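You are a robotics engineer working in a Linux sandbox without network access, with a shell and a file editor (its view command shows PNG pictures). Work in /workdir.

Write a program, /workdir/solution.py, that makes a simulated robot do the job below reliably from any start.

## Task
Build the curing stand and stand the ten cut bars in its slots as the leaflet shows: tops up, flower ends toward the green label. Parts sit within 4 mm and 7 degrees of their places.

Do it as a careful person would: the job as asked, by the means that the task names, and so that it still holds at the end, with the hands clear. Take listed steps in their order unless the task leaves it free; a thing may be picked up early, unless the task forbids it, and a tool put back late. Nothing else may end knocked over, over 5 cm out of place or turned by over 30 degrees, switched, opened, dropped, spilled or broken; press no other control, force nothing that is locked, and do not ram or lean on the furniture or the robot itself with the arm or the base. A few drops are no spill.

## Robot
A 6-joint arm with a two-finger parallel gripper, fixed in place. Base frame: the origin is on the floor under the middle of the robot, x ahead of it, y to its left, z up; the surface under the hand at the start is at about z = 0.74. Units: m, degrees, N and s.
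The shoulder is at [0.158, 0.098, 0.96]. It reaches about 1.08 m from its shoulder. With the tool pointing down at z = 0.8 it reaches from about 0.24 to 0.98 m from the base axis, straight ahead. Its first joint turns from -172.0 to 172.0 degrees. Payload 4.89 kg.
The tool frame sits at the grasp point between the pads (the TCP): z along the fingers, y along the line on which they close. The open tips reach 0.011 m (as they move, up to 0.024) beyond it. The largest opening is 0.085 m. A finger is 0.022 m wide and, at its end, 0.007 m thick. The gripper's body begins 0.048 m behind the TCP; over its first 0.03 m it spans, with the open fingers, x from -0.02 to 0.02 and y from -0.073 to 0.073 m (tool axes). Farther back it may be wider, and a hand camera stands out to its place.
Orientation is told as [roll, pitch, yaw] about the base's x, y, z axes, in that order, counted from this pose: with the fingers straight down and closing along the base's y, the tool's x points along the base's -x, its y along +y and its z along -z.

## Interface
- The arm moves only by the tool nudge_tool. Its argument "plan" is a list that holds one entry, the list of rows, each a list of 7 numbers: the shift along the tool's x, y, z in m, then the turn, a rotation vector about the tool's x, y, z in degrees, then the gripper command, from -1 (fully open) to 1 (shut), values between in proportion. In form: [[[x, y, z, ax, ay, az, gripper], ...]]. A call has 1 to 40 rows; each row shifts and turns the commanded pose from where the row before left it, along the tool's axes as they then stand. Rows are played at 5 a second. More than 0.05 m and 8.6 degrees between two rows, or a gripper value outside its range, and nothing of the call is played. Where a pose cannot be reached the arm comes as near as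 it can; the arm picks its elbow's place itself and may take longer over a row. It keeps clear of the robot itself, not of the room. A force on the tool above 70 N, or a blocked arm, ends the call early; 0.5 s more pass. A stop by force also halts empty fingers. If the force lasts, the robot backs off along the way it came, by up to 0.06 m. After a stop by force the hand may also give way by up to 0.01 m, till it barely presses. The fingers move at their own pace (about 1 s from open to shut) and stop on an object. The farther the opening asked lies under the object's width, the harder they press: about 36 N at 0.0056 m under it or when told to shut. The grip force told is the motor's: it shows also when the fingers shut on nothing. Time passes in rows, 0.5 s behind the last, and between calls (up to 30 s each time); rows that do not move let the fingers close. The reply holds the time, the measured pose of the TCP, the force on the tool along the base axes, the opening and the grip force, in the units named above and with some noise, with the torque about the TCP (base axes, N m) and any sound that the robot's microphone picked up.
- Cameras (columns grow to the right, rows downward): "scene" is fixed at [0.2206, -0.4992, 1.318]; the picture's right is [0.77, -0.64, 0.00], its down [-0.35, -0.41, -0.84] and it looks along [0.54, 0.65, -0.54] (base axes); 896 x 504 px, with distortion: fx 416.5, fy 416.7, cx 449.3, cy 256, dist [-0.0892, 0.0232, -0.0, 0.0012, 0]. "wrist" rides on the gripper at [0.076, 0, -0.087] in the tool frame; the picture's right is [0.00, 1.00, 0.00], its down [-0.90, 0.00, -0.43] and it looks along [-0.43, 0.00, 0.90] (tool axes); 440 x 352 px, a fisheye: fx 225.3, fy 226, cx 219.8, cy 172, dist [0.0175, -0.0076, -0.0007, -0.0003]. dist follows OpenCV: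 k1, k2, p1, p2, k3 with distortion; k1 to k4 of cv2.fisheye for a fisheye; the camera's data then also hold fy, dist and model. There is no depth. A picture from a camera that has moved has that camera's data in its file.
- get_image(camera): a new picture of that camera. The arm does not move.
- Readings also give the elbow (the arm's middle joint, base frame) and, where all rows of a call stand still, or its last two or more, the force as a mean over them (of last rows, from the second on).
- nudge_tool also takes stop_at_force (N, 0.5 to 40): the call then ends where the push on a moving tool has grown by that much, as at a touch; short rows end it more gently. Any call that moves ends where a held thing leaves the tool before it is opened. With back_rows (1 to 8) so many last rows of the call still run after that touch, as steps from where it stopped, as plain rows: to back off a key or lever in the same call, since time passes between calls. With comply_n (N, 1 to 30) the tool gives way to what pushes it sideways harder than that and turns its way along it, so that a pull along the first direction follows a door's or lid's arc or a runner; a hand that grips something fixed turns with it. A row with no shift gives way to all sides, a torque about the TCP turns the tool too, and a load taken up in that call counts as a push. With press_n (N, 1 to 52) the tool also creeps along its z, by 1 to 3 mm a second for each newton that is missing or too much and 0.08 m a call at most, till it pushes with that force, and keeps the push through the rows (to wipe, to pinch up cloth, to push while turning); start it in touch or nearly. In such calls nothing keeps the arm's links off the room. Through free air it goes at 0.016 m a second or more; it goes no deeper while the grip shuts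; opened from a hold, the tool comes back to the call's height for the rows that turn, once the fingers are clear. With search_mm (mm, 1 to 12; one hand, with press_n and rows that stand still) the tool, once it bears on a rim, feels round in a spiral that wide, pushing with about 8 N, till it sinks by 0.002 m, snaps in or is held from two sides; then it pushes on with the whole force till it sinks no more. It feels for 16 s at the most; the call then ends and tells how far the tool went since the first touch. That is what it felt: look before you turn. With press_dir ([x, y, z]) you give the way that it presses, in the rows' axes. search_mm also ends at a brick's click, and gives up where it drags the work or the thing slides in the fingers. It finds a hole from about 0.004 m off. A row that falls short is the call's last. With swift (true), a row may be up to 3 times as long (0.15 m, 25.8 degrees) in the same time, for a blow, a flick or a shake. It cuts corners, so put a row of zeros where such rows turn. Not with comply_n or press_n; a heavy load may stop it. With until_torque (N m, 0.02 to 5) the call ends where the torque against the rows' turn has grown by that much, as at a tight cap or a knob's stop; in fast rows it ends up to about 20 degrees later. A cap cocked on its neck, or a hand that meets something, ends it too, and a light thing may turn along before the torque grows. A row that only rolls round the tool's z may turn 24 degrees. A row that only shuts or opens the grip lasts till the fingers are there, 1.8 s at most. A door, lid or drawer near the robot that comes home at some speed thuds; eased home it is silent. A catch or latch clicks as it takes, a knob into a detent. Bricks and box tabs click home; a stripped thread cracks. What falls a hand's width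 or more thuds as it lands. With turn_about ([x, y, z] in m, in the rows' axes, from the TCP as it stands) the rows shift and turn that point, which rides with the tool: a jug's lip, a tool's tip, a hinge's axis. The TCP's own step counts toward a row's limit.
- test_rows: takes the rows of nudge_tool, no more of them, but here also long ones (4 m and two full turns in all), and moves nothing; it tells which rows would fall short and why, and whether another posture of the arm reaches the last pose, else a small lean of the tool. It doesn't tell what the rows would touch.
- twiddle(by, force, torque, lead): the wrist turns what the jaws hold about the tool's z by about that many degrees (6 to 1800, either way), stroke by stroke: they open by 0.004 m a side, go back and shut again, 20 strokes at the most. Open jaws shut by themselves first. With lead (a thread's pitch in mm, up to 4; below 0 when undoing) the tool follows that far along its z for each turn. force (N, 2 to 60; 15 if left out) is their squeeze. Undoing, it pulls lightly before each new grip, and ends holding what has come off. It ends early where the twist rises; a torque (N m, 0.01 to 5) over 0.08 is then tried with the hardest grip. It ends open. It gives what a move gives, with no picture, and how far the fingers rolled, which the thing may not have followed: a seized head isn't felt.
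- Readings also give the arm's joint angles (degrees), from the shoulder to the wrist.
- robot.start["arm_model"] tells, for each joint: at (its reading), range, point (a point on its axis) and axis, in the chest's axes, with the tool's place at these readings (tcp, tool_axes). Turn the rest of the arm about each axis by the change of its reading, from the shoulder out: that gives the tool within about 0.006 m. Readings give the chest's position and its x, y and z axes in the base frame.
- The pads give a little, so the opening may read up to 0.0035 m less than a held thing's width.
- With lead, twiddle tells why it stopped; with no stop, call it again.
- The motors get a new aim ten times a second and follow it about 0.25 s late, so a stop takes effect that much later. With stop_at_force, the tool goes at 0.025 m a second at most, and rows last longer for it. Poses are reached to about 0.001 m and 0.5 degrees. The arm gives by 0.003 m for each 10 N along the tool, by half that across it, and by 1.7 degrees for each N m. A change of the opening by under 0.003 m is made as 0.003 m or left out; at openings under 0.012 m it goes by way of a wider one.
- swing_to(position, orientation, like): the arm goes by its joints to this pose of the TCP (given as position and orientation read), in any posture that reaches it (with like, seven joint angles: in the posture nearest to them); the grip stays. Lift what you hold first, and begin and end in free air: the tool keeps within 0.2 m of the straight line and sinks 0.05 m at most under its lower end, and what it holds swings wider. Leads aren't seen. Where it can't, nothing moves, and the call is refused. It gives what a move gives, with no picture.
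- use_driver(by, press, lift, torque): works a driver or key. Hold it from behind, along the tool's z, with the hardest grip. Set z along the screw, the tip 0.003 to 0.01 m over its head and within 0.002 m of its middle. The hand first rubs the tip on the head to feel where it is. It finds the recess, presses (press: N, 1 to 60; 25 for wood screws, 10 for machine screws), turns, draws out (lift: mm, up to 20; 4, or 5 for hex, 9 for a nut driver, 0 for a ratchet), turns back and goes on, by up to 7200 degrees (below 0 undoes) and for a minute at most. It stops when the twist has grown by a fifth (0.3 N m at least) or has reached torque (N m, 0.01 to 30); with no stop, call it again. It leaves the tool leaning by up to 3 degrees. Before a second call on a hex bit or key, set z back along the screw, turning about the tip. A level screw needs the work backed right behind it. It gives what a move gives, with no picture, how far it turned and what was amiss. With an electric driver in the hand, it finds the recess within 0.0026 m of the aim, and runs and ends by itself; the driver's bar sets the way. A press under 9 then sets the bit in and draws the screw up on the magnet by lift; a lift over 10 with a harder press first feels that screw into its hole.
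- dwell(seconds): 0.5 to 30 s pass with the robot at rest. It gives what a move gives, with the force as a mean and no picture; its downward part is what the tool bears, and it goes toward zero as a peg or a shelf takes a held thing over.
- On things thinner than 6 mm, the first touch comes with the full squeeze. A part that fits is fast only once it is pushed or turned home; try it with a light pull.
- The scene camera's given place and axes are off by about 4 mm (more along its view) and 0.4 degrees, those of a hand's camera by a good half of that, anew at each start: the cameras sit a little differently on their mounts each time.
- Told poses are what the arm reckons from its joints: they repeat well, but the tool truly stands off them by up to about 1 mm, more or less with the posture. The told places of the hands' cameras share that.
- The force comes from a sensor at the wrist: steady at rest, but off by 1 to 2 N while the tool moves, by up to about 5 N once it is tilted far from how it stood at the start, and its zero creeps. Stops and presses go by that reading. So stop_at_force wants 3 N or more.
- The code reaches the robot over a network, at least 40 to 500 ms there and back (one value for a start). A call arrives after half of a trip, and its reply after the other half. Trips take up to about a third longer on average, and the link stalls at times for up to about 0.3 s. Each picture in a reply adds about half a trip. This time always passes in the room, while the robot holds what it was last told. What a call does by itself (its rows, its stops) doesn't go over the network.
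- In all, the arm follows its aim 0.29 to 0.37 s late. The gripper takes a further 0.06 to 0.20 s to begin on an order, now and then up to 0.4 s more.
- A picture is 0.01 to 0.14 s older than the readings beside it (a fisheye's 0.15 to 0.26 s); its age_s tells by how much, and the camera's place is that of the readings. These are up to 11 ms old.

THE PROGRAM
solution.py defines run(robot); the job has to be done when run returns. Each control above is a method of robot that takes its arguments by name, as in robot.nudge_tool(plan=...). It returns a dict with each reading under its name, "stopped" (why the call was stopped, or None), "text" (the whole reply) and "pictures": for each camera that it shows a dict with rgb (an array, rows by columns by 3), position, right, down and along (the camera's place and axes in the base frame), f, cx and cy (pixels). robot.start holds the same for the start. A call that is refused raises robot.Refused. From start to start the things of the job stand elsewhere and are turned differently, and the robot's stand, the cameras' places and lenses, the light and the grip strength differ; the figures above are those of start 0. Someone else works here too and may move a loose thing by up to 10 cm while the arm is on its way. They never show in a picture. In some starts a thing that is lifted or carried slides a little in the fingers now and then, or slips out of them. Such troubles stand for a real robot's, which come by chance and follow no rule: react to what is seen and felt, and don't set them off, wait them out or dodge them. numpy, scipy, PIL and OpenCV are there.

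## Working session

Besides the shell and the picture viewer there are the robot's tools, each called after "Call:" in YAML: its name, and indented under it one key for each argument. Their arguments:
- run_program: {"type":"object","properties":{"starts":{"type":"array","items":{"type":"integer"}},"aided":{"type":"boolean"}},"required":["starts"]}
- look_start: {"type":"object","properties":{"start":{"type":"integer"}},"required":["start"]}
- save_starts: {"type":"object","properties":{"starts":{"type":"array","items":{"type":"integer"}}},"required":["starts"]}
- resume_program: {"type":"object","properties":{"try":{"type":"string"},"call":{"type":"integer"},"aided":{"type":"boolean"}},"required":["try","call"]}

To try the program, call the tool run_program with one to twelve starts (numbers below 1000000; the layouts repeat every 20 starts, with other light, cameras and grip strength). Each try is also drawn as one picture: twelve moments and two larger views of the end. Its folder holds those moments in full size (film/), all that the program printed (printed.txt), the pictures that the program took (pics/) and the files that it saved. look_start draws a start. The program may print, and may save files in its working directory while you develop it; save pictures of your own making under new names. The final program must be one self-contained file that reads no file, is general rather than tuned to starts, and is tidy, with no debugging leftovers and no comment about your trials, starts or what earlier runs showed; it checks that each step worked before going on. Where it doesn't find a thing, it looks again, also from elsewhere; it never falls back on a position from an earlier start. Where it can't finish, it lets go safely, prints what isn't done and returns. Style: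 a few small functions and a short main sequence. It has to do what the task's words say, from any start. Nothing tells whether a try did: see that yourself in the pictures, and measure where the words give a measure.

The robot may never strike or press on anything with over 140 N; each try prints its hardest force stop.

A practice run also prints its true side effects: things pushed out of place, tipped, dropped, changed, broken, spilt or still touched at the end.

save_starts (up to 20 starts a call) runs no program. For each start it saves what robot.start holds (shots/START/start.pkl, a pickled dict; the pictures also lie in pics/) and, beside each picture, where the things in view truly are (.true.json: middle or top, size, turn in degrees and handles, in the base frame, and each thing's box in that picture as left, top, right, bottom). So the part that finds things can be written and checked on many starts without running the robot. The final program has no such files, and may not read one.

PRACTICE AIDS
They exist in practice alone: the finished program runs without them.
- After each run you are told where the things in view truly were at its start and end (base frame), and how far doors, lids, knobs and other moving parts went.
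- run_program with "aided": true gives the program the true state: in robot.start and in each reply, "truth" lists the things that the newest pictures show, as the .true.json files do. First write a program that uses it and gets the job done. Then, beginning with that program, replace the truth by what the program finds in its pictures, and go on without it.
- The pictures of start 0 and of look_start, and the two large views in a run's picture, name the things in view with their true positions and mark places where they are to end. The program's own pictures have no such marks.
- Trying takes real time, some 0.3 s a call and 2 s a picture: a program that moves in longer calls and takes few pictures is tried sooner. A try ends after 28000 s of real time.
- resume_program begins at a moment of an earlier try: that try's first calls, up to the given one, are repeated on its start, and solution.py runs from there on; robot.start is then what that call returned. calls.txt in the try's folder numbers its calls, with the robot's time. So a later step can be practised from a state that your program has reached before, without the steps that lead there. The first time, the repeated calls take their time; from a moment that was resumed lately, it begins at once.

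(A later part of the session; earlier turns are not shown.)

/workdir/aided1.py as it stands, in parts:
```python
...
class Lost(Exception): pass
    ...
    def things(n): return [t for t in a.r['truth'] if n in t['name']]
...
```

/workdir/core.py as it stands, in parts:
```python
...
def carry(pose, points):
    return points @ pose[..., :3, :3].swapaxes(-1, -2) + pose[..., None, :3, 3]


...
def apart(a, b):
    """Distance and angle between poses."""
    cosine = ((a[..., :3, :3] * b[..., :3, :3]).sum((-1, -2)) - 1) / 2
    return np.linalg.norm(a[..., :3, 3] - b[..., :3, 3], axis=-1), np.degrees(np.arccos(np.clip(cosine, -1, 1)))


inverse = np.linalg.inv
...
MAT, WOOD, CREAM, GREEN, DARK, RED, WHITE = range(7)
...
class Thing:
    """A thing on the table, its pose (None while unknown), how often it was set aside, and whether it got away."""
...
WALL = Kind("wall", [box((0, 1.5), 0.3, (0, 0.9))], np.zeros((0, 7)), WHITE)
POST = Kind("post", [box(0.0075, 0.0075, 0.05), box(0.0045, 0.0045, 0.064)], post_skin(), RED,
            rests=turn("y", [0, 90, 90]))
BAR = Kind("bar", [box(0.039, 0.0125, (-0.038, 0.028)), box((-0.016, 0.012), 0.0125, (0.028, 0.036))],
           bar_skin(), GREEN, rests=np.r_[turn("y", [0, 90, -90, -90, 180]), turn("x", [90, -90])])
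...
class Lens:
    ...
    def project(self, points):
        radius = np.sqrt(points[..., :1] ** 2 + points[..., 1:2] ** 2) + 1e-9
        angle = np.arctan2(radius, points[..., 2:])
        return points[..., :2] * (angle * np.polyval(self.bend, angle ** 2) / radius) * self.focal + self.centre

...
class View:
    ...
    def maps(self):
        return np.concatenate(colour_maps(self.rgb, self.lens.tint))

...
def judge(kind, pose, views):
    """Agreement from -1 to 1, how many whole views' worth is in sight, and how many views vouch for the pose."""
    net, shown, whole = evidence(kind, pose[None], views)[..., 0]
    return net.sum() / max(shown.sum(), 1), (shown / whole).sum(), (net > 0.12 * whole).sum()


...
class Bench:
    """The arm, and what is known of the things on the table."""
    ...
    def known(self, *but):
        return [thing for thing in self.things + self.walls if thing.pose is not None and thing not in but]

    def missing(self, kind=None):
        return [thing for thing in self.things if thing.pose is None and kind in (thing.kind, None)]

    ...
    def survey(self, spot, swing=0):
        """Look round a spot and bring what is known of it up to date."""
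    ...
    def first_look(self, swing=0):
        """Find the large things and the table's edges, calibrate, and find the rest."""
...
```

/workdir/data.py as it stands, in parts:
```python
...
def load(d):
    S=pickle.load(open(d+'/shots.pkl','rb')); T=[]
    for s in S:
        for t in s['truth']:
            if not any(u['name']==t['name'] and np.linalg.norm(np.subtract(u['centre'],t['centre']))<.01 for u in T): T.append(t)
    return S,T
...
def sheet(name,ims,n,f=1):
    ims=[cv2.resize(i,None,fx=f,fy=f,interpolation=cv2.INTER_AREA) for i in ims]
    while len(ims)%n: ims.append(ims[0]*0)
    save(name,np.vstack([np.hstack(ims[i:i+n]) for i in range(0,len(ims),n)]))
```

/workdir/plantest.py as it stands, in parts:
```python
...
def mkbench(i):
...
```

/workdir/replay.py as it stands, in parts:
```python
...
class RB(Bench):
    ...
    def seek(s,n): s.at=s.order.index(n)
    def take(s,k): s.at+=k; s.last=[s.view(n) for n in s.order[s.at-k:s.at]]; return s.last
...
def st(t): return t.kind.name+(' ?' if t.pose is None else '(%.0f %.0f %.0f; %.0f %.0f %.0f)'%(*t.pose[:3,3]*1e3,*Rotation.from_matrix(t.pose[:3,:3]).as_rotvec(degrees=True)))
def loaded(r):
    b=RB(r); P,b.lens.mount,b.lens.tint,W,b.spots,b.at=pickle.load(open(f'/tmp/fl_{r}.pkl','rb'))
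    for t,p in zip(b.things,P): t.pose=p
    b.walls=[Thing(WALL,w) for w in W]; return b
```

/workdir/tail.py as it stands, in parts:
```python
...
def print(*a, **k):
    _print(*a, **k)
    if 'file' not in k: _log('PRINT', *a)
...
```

```bash
cd /workdir && cat > /tmp/b.py <<'EOF'
from replay import *
for r in ('023_start1012','015_start64','015_start2'):
  for k in range(2):
    b=RB(r)
    def ts(spots,swing=0):
        print(r,*map(st,b.things[:5]))
        for s in spots: b.survey(s); print('   ',[v.n for v in b.last],len(b.missing()),*map(st,b.things[3:5]))
    b.take_stock=ts; b.first_look()
EOF
./py /tmp/b.py
```

```text
023_start1012 base(705 58 740; 0 0 4) deck(529 70 740; 0 0 -2) leaflet(821 35 740; 0 0 5) board(624 -241 740; 0 0 -2) board(647 367 740; 0 0 -5)
    [28, 30, 33, 35] 7 board(624 -241 740; 0 0 -2) board(648 368 740; 0 0 -6)
    [38, 40, 43, 45] 1 board(624 -240 740; 0 0 -2) board(648 368 740; 0 0 -6)
023_start1012 base(705 58 740; 0 0 4) deck(529 70 740; 0 0 -2) leaflet(821 35 740; 0 0 5) board(624 -240 740; 0 0 -2) board(647 367 740; 0 0 -6)
    [28, 30, 33, 35] 7 board(624 -240 740; 0 0 -2) board(648 368 740; 0 0 -6)
    [38, 40, 43, 45] 0 board(624 -240 740; 0 0 -2) board(648 368 740; 0 0 -6)
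015_start64 base(789 112 740; 0 0 -4) deck(628 109 740; 0 0 0) leaflet(962 119 740; 0 0 11) board(735 -200 740; 0 0 -3) board(728 427 740; 0 0 13)
    [28, 30, 33, 35] 7 board(735 -200 740; 0 0 -3) board(729 433 740; 0 0 13)
    [38, 40, 43, 45] 1 board(736 -198 740; 0 0 -2) board(729 433 740; 0 0 13)
015_start64 base(789 112 740; 0 0 -4) deck(628 109 740; 0 0 0) leaflet(962 119 740; 0 0 11) board(735 -200 740; 0 0 -3) board(728 428 740; 0 0 13)
    [28, 30, 33, 35] 7 board(735 -200 740; 0 0 -3) board(729 433 740; 0 0 13)
    [38, 40, 43, 45] 1 board(736 -198 740; 0 0 -2) board(729 433 740; 0 0 13)
015_start2 base(669 66 740; 0 0 -1) deck(519 57 740; 0 0 4) leaflet(856 79 740; 0 0 -9) board(622 -242 740; 0 0 0) board(650 370 740; 0 0 1)
    [28, 30, 33, 35] 7 board(622 -242 740; 0 0 0) board(650 373 740; 0 0 0)
    [38, 40, 43, 45] 1 board(623 -240 740; 0 0 0) board(650 373 740; 0 0 0)
015_start2 base(669 66 740; 0 0 -1) deck(519 57 740; 0 0 4) leaflet(856 79 740; 0 0 -9) board(622 -241 740; 0 0 0) board(650 370 740; 0 0 1)
    [28, 30, 33, 35] 7 board(622 -241 740; 0 0 0) board(650 373 740; 0 0 0)
    [38, 40, 43, 45] 1 board(622 -240 740; 0 0 0) board(650 373 740; 0 0 0)
```

```bash
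cd /workdir && cat > /tmp/b.py <<'EOF'
from replay import *
f=Bench.refit
def g(s,t,V):
    p=t.pose; r=f(s,t,V)
    if t.kind is POST and V[0].n>36: print('   ',st(Thing(POST,p)),'%.2f'%p[2,2],np.round(judge(POST,p,V),2),r and (st(t),np.round(judge(POST,t.pose,V),2).tolist()))
    return r
Bench.refit=g
for r in ('023_start1012','015_start64','015_start2'):
    b=RB(r)
    def ts(spots,swing=0):
        for s in spots: b.survey(s)
        print(r,*map(st,b.missing()))
    b.take_stock=ts; b.first_look()
EOF
./py /tmp/b.py
```

```text
    post(697 -283 815; -0 -1 -53) 1.00 [0.86 3.66 4.  ] ('post(697 -283 815; -1 0 -50)', [0.86, 3.67, 4.0])
    post(700 -203 805; 1 0 -136) 1.00 [0.86 3.3  4.  ] ('post(700 -203 815; 0 0 -137)', [0.87, 3.29, 4.0])
    post(700 -203 815; 0 0 -137) 1.00 [0.87 3.29 4.  ] ('post(700 -203 815; 0 0 -137)', [0.87, 3.28, 4.0])
    post(697 -283 815; -1 0 -50) 1.00 [0.86 3.55 4.  ] ('post(697 -283 815; -0 -0 -49)', [0.86, 3.54, 4.0])
023_start1012 bar ?
    post(813 -161 813; 0 -0 86) 1.00 [0.87 3.6  4.  ] ('post(813 -161 815; 0 0 85)', [0.87, 3.6, 4.0])
    post(810 -241 802; -1 -1 -34) 1.00 [0.85 3.37 4.  ] ('post(810 -241 815; 0 0 -32)', [0.87, 3.32, 4.0])
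    post(810 -241 815; 0 0 -32) 1.00 [0.87 3.32 4.  ] ('post(810 -241 815; -0 -0 -31)', [0.86, 3.32, 4.0])
    post(813 -161 815; 0 0 85) 1.00 [0.87 3.54 4.  ] ('post(813 -161 815; -0 -0 84)', [0.87, 3.55, 4.0])
015_start64 bar ?
    post(698 -280 809; 0 -1 -26) 1.00 [0.76 3.76 4.  ] ('post(698 -280 815; -0 -0 -24)', [0.74, 3.83, 4.0])
    post(698 -200 799; 1 -2 7) 1.00 [0.77 3.11 4.  ] ('post(698 -200 810; 1 -1 6)', [0.77, 3.13, 4.0])
    post(698 -200 810; 1 -1 6) 1.00 [0.77 3.13 4.  ] ('post(698 -200 815; -0 -0 5)', [0.75, 3.1, 4.0])
    post(698 -280 815; -0 -0 -24) 1.00 [0.73 3.69 4.  ] ('post(698 -280 815; -0 -0 -24)', [0.72, 3.69, 4.0])
015_start2 bar ?
```

```bash
cd /workdir && sed -i 's/t.kind is POST and V\[0\].n>36/t.kind is BAR and (not r or judge(BAR,t.pose,V)[0]<.5)/; s/Thing(POST/Thing(BAR/; s/judge(POST/judge(BAR/g; s/print(.   .,st/print(V[0].n,st/; s/print(r,\*map(st,b.missing()))/print(r,sorted(int(t.pose[1,3]*1e3) for t in b.known() if t.kind is BAR))/' /tmp/b.py; ./py /tmp/b.py
```

```text
28 bar(619 422 788; -4 -90 -7) 0.00 [0.31 4.   3.  ] ('bar(619 422 789; -5 -90 -6)', [0.31, 4.0, 3.0])
28 bar(625 472 788; -6 -90 -6) 0.00 [0.34 3.15 3.  ] ('bar(624 472 789; -5 -90 -5)', [0.34, 3.16, 3.0])
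28 bar(614 373 788; -1 -90 -6) 0.00 [0.32 3.41 3.  ] ('bar(614 373 789; -3 -90 -6)', [0.32, 3.42, 3.0])
28 bar(609 323 788; -5 -90 -4) -0.01 [0.35 3.36 4.  ] ('bar(609 323 788; -4 -90 -4)', [0.35, 3.35, 4.0])
28 bar(604 273 788; -4 -90 -3) -0.01 [0.25 3.3  4.  ] ('bar(604 273 788; -4 -90 -4)', [0.25, 3.31, 4.0])
28 bar(851 272 915; 62 -41 -53) 0.31 [0.39 0.12 0.  ] False
28 bar(604 273 788; -4 -90 -4) -0.01 [0.25 3.31 4.  ] ('bar(604 273 788; -4 -90 -4)', [0.25, 3.31, 4.0])
28 bar(609 323 788; -4 -90 -4) 0.00 [0.41 2.87 3.  ] ('bar(609 322 788; -5 -90 -3)', [0.41, 2.86, 3.0])
28 bar(614 373 789; -3 -90 -6) 0.00 [0.43 2.88 4.  ] ('bar(614 373 789; -3 -90 -6)', [0.43, 2.88, 4.0])
28 bar(624 472 789; -5 -90 -5) 0.00 [0.36 3.09 3.  ] ('bar(625 472 789; -5 -90 -5)', [0.36, 3.09, 3.0])
28 bar(619 422 789; -5 -90 -6) 0.00 [0.41 2.87 3.  ] ('bar(619 422 788; -4 -90 -6)', [0.42, 2.87, 3.0])
28 bar(846 264 916; -54 -60 95) 0.34 [0.43 0.12 0.  ] False
38 bar(573 -266 784; 6 -25 -92) 0.92 [0.25 3.99 2.  ] ('bar(577 -264 792; 20 -31 -89)', [0.25, 4.0, 2.0])
38 bar(591 -189 788; -4 -90 2) 0.01 [0.26 3.86 4.  ] ('bar(591 -189 789; -2 -89 0)', [0.26, 3.87, 4.0])
38 bar(593 -140 788; -3 -90 -0) 0.00 [0.38 3.11 4.  ] ('bar(593 -140 788; -3 -90 -0)', [0.38, 3.11, 4.0])
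38 bar(585 -337 788; 0 -89 -3) 0.02 [0.24 3.62 3.  ] ('bar(585 -338 789; -0 -89 -2)', [0.24, 3.64, 3.0])
38 bar(591 -219 790; -17 -90 13) -0.02 [-0.12  1.64  0.  ] False
38 bar(585 -338 789; -0 -89 -2) 0.01 [0.24 3.64 3.  ] ('bar(585 -338 788; -0 -89 -2)', [0.23, 3.64, 3.0])
38 bar(593 -140 788; -3 -90 -0) 0.00 [0.38 3.11 4.  ] ('bar(593 -140 788; -3 -90 -0)', [0.38, 3.11, 4.0])
38 bar(591 -189 789; -2 -89 0) 0.02 [0.24 3.35 3.  ] ('bar(591 -189 789; -1 -89 0)', [0.24, 3.35, 3.0])
38 bar(577 -264 792; 20 -31 -89) 0.83 [0.24 3.72 2.  ] ('bar(579 -263 792; 22 -39 -86)', [0.24, 3.73, 2.0])
023_start1012 [-337, -262, -189, -139, 272, 322, 372, 421, 471]
28 bar(684 476 788; 13 -89 11) 0.00 [0.33 4.   3.  ] ('bar(684 475 789; 12 -89 11)', [0.33, 4.0, 3.0])
28 bar(673 524 788; 12 -88 12) 0.02 [0.4  3.07 4.  ] ('bar(673 524 788; 11 -89 11)', [0.4, 3.07, 4.0])
28 bar(706 377 789; 10 -90 10) 0.00 [0.31 4.   4.  ] ('bar(706 378 789; 11 -89 10)', [0.31, 4.0, 4.0])
28 bar(696 426 788; 10 -90 7) -0.00 [0.43 2.92 4.  ] ('bar(695 426 789; 10 -90 9)', [0.43, 2.92, 4.0])
28 bar(717 328 788; 10 -89 11) 0.00 [0.33 3.41 4.  ] ('bar(717 329 788; 11 -89 10)', [0.33, 3.4, 4.0])
28 bar(717 329 788; 11 -89 10) 0.00 [0.33 3.4  4.  ] ('bar(718 329 788; 11 -89 10)', [0.33, 3.4, 4.0])
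28 bar(695 426 789; 10 -90 9) -0.00 [0.43 2.92 4.  ] ('bar(696 426 789; 10 -90 9)', [0.43, 2.92, 4.0])
28 bar(706 378 789; 11 -89 10) 0.00 [0.41 2.97 3.  ] ('bar(707 377 789; 9 -90 11)', [0.42, 2.96, 3.0])
28 bar(673 524 788; 11 -89 11) 0.00 [0.4  3.07 4.  ] ('bar(673 524 788; 11 -89 11)', [0.4, 3.06, 4.0])
28 bar(684 475 789; 12 -89 11) 0.00 [0.43 2.92 3.  ] ('bar(684 475 788; 11 -90 9)', [0.43, 2.93, 3.0])
28 bar(714 351 867; -128 17 125) -0.03 [-0.72  1.67  0.  ] False
38 bar(686 -216 781; -13 -16 89) 0.95 [0.28 3.99 2.  ] ('bar(687 -216 783; -19 -19 89)', [0.26, 3.99, 2.0])
38 bar(704 -147 789; -5 -89 0) 0.02 [0.31 3.77 4.  ] ('bar(703 -147 789; -4 -88 -1)', [0.31, 3.77, 4.0])
38 bar(707 -97 788; -2 -90 -1) -0.01 [0.42 3.08 4.  ] ('bar(707 -97 788; -2 -90 -0)', [0.42, 3.08, 4.0])
38 bar(697 -295 788; 0 -89 -5) 0.02 [0.25 3.79 4.  ] ('bar(698 -296 789; -1 -89 -2)', [0.25, 3.81, 4.0])
38 bar(698 -296 789; -1 -89 -2) 0.01 [0.25 3.81 4.  ] ('bar(698 -296 789; -1 -89 -2)', [0.25, 3.81, 4.0])
38 bar(707 -97 788; -2 -90 -0) 0.00 [0.42 3.08 4.  ] ('bar(707 -97 788; -2 -90 -1)', [0.42, 3.08, 4.0])
38 bar(703 -147 789; -4 -88 -1) 0.03 [0.27 3.26 4.  ] ('bar(704 -147 789; -4 -88 -1)', [0.27, 3.26, 4.0])
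38 bar(687 -216 783; -19 -19 89) 0.92 [0.26 3.68 2.  ] ('bar(689 -215 789; -22 -25 88)', [0.25, 3.65, 2.0])
38 bar(703 -257 802; 17 -109 8) -0.35 [-0.22  2.29  0.  ] False
015_start64 [-295, -214, -146, -97, 328, 376, 426, 475, 523]
28 bar(617 323 788; -3 -90 2) -0.01 [0.31 4.   4.  ] ('bar(617 323 789; -1 -90 1)', [0.31, 4.0, 4.0])
28 bar(615 423 787; 1 -89 -3) 0.02 [0.29 4.   3.  ] ('bar(615 422 789; 1 -89 -0)', [0.3, 4.0, 3.0])
28 bar(616 373 787; 2 -91 -4) -0.01 [0.49 2.81 4.  ] ('bar(616 373 788; 1 -90 -2)', [0.49, 2.82, 4.0])
28 bar(617 273 787; 0 -90 4) 0.00 [0.25 3.29 3.  ] ('bar(617 274 788; 1 -89 2)', [0.26, 3.29, 3.0])
28 bar(615 472 787; 1 -89 0) 0.01 [0.27 3.11 3.  ] ('bar(615 472 788; 1 -89 0)', [0.27, 3.11, 2.0])
28 bar(622 441 853; 37 -77 48) 0.14 [-0.5   1.77  0.  ] False
28 bar(615 472 788; 1 -89 0) 0.01 [0.28 3.05 2.  ] ('bar(615 472 788; 1 -89 0)', [0.28, 3.05, 2.0])
28 bar(617 274 788; 1 -89 2) 0.01 [0.26 3.29 3.  ] ('bar(617 274 788; 1 -89 1)', [0.26, 3.29, 3.0])
28 bar(616 373 788; 1 -90 -2) 0.00 [0.49 2.82 4.  ] ('bar(616 373 788; 2 -90 -1)', [0.48, 2.82, 4.0])
28 bar(615 422 789; 1 -89 -0) 0.01 [0.42 2.83 3.  ] ('bar(615 422 788; 1 -90 -1)', [0.42, 2.83, 3.0])
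28 bar(617 323 789; -1 -90 1) -0.01 [0.48 2.82 3.  ] ('bar(616 323 789; 0 -90 1)', [0.48, 2.84, 3.0])
28 bar(624 443 849; 44 -81 58) 0.06 [-0.5   1.69  0.  ] False
38 bar(573 -226 782; 16 -16 -92) 0.94 [0.39 3.99 4.  ] ('bar(575 -227 788; 21 -22 -90)', [0.36, 4.0, 4.0])
38 bar(587 -290 789; 5 -85 -0) 0.08 [0.35 3.56 4.  ] ('bar(588 -290 790; 3 -87 -0)', [0.34, 3.56, 4.0])
38 bar(589 -339 787; 0 -89 -0) 0.01 [0.36 3.16 4.  ] ('bar(589 -339 788; 0 -89 1)', [0.36, 3.16, 4.0])
38 bar(587 -142 788; -1 -87 2) 0.04 [0.24 3.79 3.  ] ('bar(588 -142 789; -1 -88 1)', [0.24, 3.79, 3.0])
38 bar(593 -213 811; 52 -67 -76) 0.21 [-0.01  2.13  2.  ] False
38 bar(588 -142 789; -1 -88 1) 0.03 [0.24 3.79 3.  ] ('bar(588 -141 788; -1 -89 0)', [0.24, 3.8, 3.0])
38 bar(589 -339 788; 0 -89 1) 0.01 [0.36 3.16 4.  ] ('bar(589 -339 788; 0 -90 1)', [0.36, 3.17, 4.0])
38 bar(588 -290 790; 3 -87 -0) 0.05 [0.32 3.07 3.  ] ('bar(588 -290 790; 2 -87 -1)', [0.32, 3.06, 3.0])
38 bar(575 -227 788; 21 -22 -90) 0.89 [0.38 3.46 4.  ] ('bar(577 -226 789; 24 -27 -89)', [0.36, 3.48, 4.0])
38 bar(593 -211 810; 50 -72 -71) 0.16 [-0.01  2.03  1.  ] False
015_start2 [-339, -290, -226, -141, 273, 323, 372, 422, 472]
```

```bash
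cd /workdir && cat > /tmp/c.py <<'EOF'
from replay import *
b=loaded('023_start1012'); b.seek(38); V=b.take(4); H=b.lens.height; ims=[]
for v in V:
    m=np.dstack([v.maps[c*H:(c+1)*H] for c in (CREAM,GREEN,DARK)]); c=np.int32(b.lens.project(carry(inverse(v.camera),np.array([.59,-.239,.79])))[0]); c=np.maximum(c,(120,85)); w=np.s_[c[1]-85:c[1]+85,c[0]-120:c[0]+120]
    ims+=[v.rgb[w],np.uint8(np.clip(m*127+128,0,255))[w]]
data.sheet('rv',ims,4,1.35)
EOF
./py /tmp/c.py; cat mklab.py train.py
```

```text
import sys; sys.path.insert(0,'/workdir')
exec(open('src/a_base.py').read()+open('src/b_models.py').read())
from data import SURV,load,pickle,save,project,glob
cal=pickle.load(open('cal.pkl','rb'))
yy,xx=np.mgrid[:352,:440]; u=(xx-219.8)/225.3; v=(yy-172)/226; rd=np.hypot(u,v)+1e-9; th=rd.copy()
for _ in range(8): th=rd/np.polyval([-.0003,-.0007,-.0076,.0175,1],th*th)
RAY=np.stack([u/rd*np.sin(th),v/rd*np.sin(th),np.cos(th)],-1).reshape(-1,3).astype(np.float32)
def hit(C,T,b):
    A=inverse(T)@C; o=A[:3,3]; c=b.mean(0)-o; r=np.linalg.norm(b[1]-b[0])/2; L=np.linalg.norm(c)
    i=np.where(RAY@(A[:3,:3].T@c/L)>(np.sqrt(1-(r/L)**2) if r<L else -1))[0]; d=RAY[i]@A[:3,:3].T
    t=(b[:,None,:]-o)/(d+1e-12); n=t.min(0).max(1); f=t.max(0).min(1); m=(n<f)&(n>0)
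    return i[m],n[m],o+n[m,None]*d[m]
xs=[-39,-26,-13,-6,2,16,39]; tab=[[31,29,28,25,21.5,18,10.5],[36,40,42.5,44,45.5,48,51],[65,66,68,74.5,72,65.5,63]]
lev=lambda x,k:np.interp(x*1000,xs,tab[k])/1000-.038
out=[]
for d in SURV:
    S,T=load(d); M,PP=cal[d]; st=int(d.split('start')[-1])
    off=np.mean([p[:3,3]-(*t['centre'][:2],.74) for p,n in zip(PP,('base','deck')) for t in T if n in t['name']],0)
    posts=sorted([t for t in T if 'post' in t['name']],key=lambda t:t['centre'][1])
    boards=[frame(np.add(a['centre'],b['centre'])/2+off)@turn('z',a['yaw']+90)@frame((-.075,0,-.075)) for a,b in (posts[:2],posts[2:])]
    extra=glob.glob(f'runs/005_start{st}/shots.pkl')
    for k,s in enumerate(S+(pickle.load(open(extra[0],'rb')) if extra else [])):
        pic=s['pic']; C=frame(pic['position'],np.array([pic['right'],pic['down'],pic['along']]).T)@M
        lab=np.full(352*440,255,np.uint8); D=np.full(352*440,9.)
        def put(P,b,c):
            i,n,p=hit(C,P,b); m=n<D[i]; D[i[m]]=n[m]
            lab[i[m]]=c if c>=0 else np.where(p[m,2]<lev(p[m,0],0),DARK,np.where(p[m,2]<lev(p[m,0],1),CREAM,GREEN))
        put(frame(PP[0][:3,3]),box((-.22,.06),.5,(-.01,0)),MAT)
        for P in boards: put(P,box(.11,.13,(0,.009)),WOOD); put(P,box(.013,.06,(0,.025)),WOOD)
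        for t in (T if k<16 else s['truth']):
            P=frame(t['centre']+off)@turn('z',t['yaw']+90)
            if t['tilt'] not in (0,1,89,90) or ('post' in t['name'] and t['tilt']>2) or ('soap' in t['name'] and np.ptp(t['foot_top_z'])<.07): put(P,box(.06,.06,.06),255)
            elif 'soap' in t['name']:
                P=P@turn('y',-90*(t['tilt']>45))
                put(P,box(.039,.0125,(-.038,.025)),-1)
                for x in np.arange(-.039,.038,.003): put(P,box((x,x+.003),.0125,(.024,lev(x+.0015,2))),GREEN)
            elif 'post' in t['name']:
                for a in range(0,180,15): put(P@turn('z',a),box(.008,.001,.05),RED); put(P@turn('z',a),box(.0045,.0006,.0635),RED)
            else: h=t['size'][2]; put(P,box(.055,.14,(-h/2,h/2-.014)),WOOD); put(P,box(.049,.113,(-h/2,h/2-(.001 if k<16 else .006))),WOOD)
        Hd=s['pose'] if k<16 else frame(s['p'],s['R'])
        for b in hand_boxes(min(s['w'],.085))[:-2]: put(Hd,b+[[-.003],[.003]],255)
        lab=lab.reshape(352,440); lab[np.hypot(xx-220,yy-172)>232]=255
        out.append((st,k,pic['rgb'],lab))
pickle.dump(out,open('/tmp/lab.pkl','wb'))
pal=np.zeros((256,3),np.uint8); pal[:7]=[(0,0,255),(255,160,0),(255,255,150),(0,255,0),(90,0,90),(255,0,0),(255,255,255)]
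sel=[o for o in out if o[0]==4 and o[1] in (5,16,19,23)]
save('a',np.hstack([pal[o[3]]//3+o[2]//3*2 for o in sel]))
import sys; sys.path.insert(0,'/workdir')
from lib import *
from scipy.optimize import minimize
import itertools
L=pickle.load(open('/tmp/lab.pkl','rb')); rng=np.random.default_rng(0)
np.set_printoptions(suppress=True,linewidth=200,precision=2)
def feat(rgb):
    s=cv2.GaussianBlur(rgb.astype(np.float32),(0,0),.7); r,g,b=np.moveaxis(np.log(s+6),-1,0)
    return np.stack([r-g,g-b,g-np.percentile(g[:200],75),np.clip((s-243)/11,0,1).mean(-1)],-1)
def tint(F):
    F=F[(F[:,2]>-.8)&(F[:,3]==0)]; m=F[:,0]<np.percentile(F[:,0],10)+.025
    return np.median(F[m,:2],0)
def quad(F):
    F=np.c_[np.ones(len(F)),F]; return np.stack([F[:,i]*F[:,j] for i,j in itertools.combinations_with_replacement(range(5),2)],1)
FF=[];CC=[];TT={}
for st in sorted({l[0] for l in L}):
    t=TT[st]=tint(np.concatenate([feat(l[2])[:200].reshape(-1,4) for l in L if l[0]==st and l[1]<4])); wb=[]
    for s,k,rgb,lab in L:
        if s!=st: continue
        f=feat(rgb); f[...,:2]-=t; lab=lab.copy(); wb.append(np.median(f[lab==0,:2],0))
        fs=cv2.blur(f,(5,5))
        if k<16: lab[(lab==255)&(np.hypot(fs[...,0]-.11,fs[...,1]-.05)<.04)&(fs[...,2]>-.2)]=6
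        if k<4: lab[(lab==255)&(rgb.min(-1)>248)]=6
        for gain in (1,max(1.01,rng.uniform(200,275)/np.percentile(rgb[:200,:,1],75))):
            if gain>1: f=feat(np.clip(rgb*gain,0,255)); f[...,:2]-=t
            for c,p in enumerate((.006,.012,.03,.03,.03,.06,.01)):
                m=(lab==c)&(rng.random(lab.shape)<p*((.5 if (rgb>252).mean()<.01 else 0) if gain>1 else 1)*(.3 if k<4 and c<6 else 1)); FF.append(f[m]); CC.append(np.full(m.sum(),c))
    print(st,t,np.nanmedian(wb,0),np.nanstd(wb,0),end=' | ')
F=quad(np.concatenate(FF));C=np.concatenate(CC); print(np.bincount(C)); Y=np.eye(7)[C]
A=np.linalg.inv(np.linalg.cholesky(F.T@F/len(F)+1e-7*np.eye(15))).T; G=(F@A)
def sm(z): z=np.exp(z-z.max(1,keepdims=True)); return z/z.sum(1,keepdims=True)
def loss(w,eps):
    W=w.reshape(15,7); p=sm(G@W); pc=p[np.arange(len(C)),C]
    return -np.log(pc+eps).mean()+2e-5*(w@w),(G.T@((p-Y)*(pc/(pc+eps))[:,None])/len(C)).ravel()+4e-5*w
w=np.zeros(105)
for eps in (1e-9,.02): w=minimize(loss,w,args=(eps,),jac=True,method='L-BFGS-B',options=dict(maxiter=300)).x
W=np.round(A@w.reshape(15,7),1); p=sm(F@W).argmax(1)
print(np.array([np.bincount(p[C==c],minlength=7)/(C==c).sum() for c in range(7)])); np.save('W.npy',W)
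pal=np.array([(0,0,255),(255,160,0),(255,255,150),(0,255,0),(90,0,90),(255,0,0),(255,255,255)])
sel=[l for l in L if (l[0],l[1]) in ((2,6),(2,9),(4,16),(4,19),(4,27),(64,5),(30,1),(5,31))]; ims=[]
for s,k,rgb,lab in sel:
    f=feat(rgb); f[...,:2]-=TT[s]; ims.append(np.vstack([rgb,(sm(quad(f.reshape(-1,4))@W)@pal).reshape(352,440,3).astype(np.uint8)]))
while len(ims)<8: ims.append(ims[0]*0)
save('b',np.hstack(ims[:4]))
```

View /workdir/v/rv.png

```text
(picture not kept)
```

```bash
cd /workdir && cat > boardtest.py <<'EOF'
# finding bars/posts on the boards, on the saved pictures of all runs
from replay import *
from plantest import mkbench
from multiprocessing import Pool
import os
R={}
for d in sorted(glob.glob('/workdir/runs/0*_start*')):
    r=d.split('/')[-1]
    if int(r[:3])>=15 and 'resum' not in open(d+'/calls.txt').read() and r[:3] not in('018','019','021'): R.setdefault(r.split('start')[1],r)
RUNS=list(R.values())
def pre(r):
    f=f'/tmp/pre_{r}.pkl'; b=RB(r)
    if not os.path.exists(f):
        b.take_stock=lambda *a:0; b.first_look(); pickle.dump(([t.pose for t in b.things],b.lens.mount,b.lens.tint,[w.pose for w in b.walls],b.spots,b.at),open(f,'wb'))
    P,b.lens.mount,b.lens.tint,W,b.spots,b.at=pickle.load(open(f,'rb'))
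    for t,p in zip(b.things,P): t.pose=p
    b.walls=[Thing(WALL,w) for w in W]; return b
def one(a):
    r,seed=a; b=pre(r); core.RANDOM=np.random.default_rng(seed); T=mkbench(int(r.split('start')[1])%20); t0=time.process_time()
    for s in sorted((t.pose[:3,3] for t in b.things[3:5]),key=lambda s:-s[1]): b.survey(s)
    E=[]
    for u in T.things[5:]:
        c=[t.pose for t in b.known() if t.kind is u.kind]; p=min(c,key=lambda p:apart(u.pose,p)[0]) if c else np.eye(4)
        E.append([*(p-u.pose)[:3,3]*1e3,*(Rotation.from_matrix(p[:3,:3]@u.pose[:3,:3].T).as_rotvec(degrees=True) if u.kind is BAR else [*np.degrees(p[:2,2]),0])])
    return np.array(E),time.process_time()-t0
def bench(runs=None,seeds=(1,)):
    J=[(r,s) for r in runs or RUNS for s in seeds]
    with Pool(2) as P: O=P.map(one,J,1)
    ok=[np.abs(E[:,:3]).max()<5 and np.abs(E[:,3:]).max()<8 for E,_ in O]; G=np.array([E for (E,_),k in zip(O,ok) if k])
    print(sum(ok),'of',len(J),'bad',[j[0][9:] for j,k in zip(J,ok) if not k],'%.0fs'%np.mean([t for _,t in O]))
    if len(G): E=G[:,4:].reshape(-1,6); print('  mean',np.round(E.mean(0),1),'sd',np.round(E.std(0),2),'max',np.round(np.abs(E).max(0),1),flush=True)
if __name__=='__main__': bench(seeds=[int(a) for a in sys.argv[1:]] or (1,))
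EOF
./py boardtest.py
```

```text
21 of 26 bad ['2', '64', '4', '7', '1012'] 21s
  mean [-1.   0.   0.8  0.2  0.3  0.1] sd [0.97 1.07 0.3  1.08 0.4  0.73] max [2.8 2.4 1.7 2.6 1.4 2.2]
```

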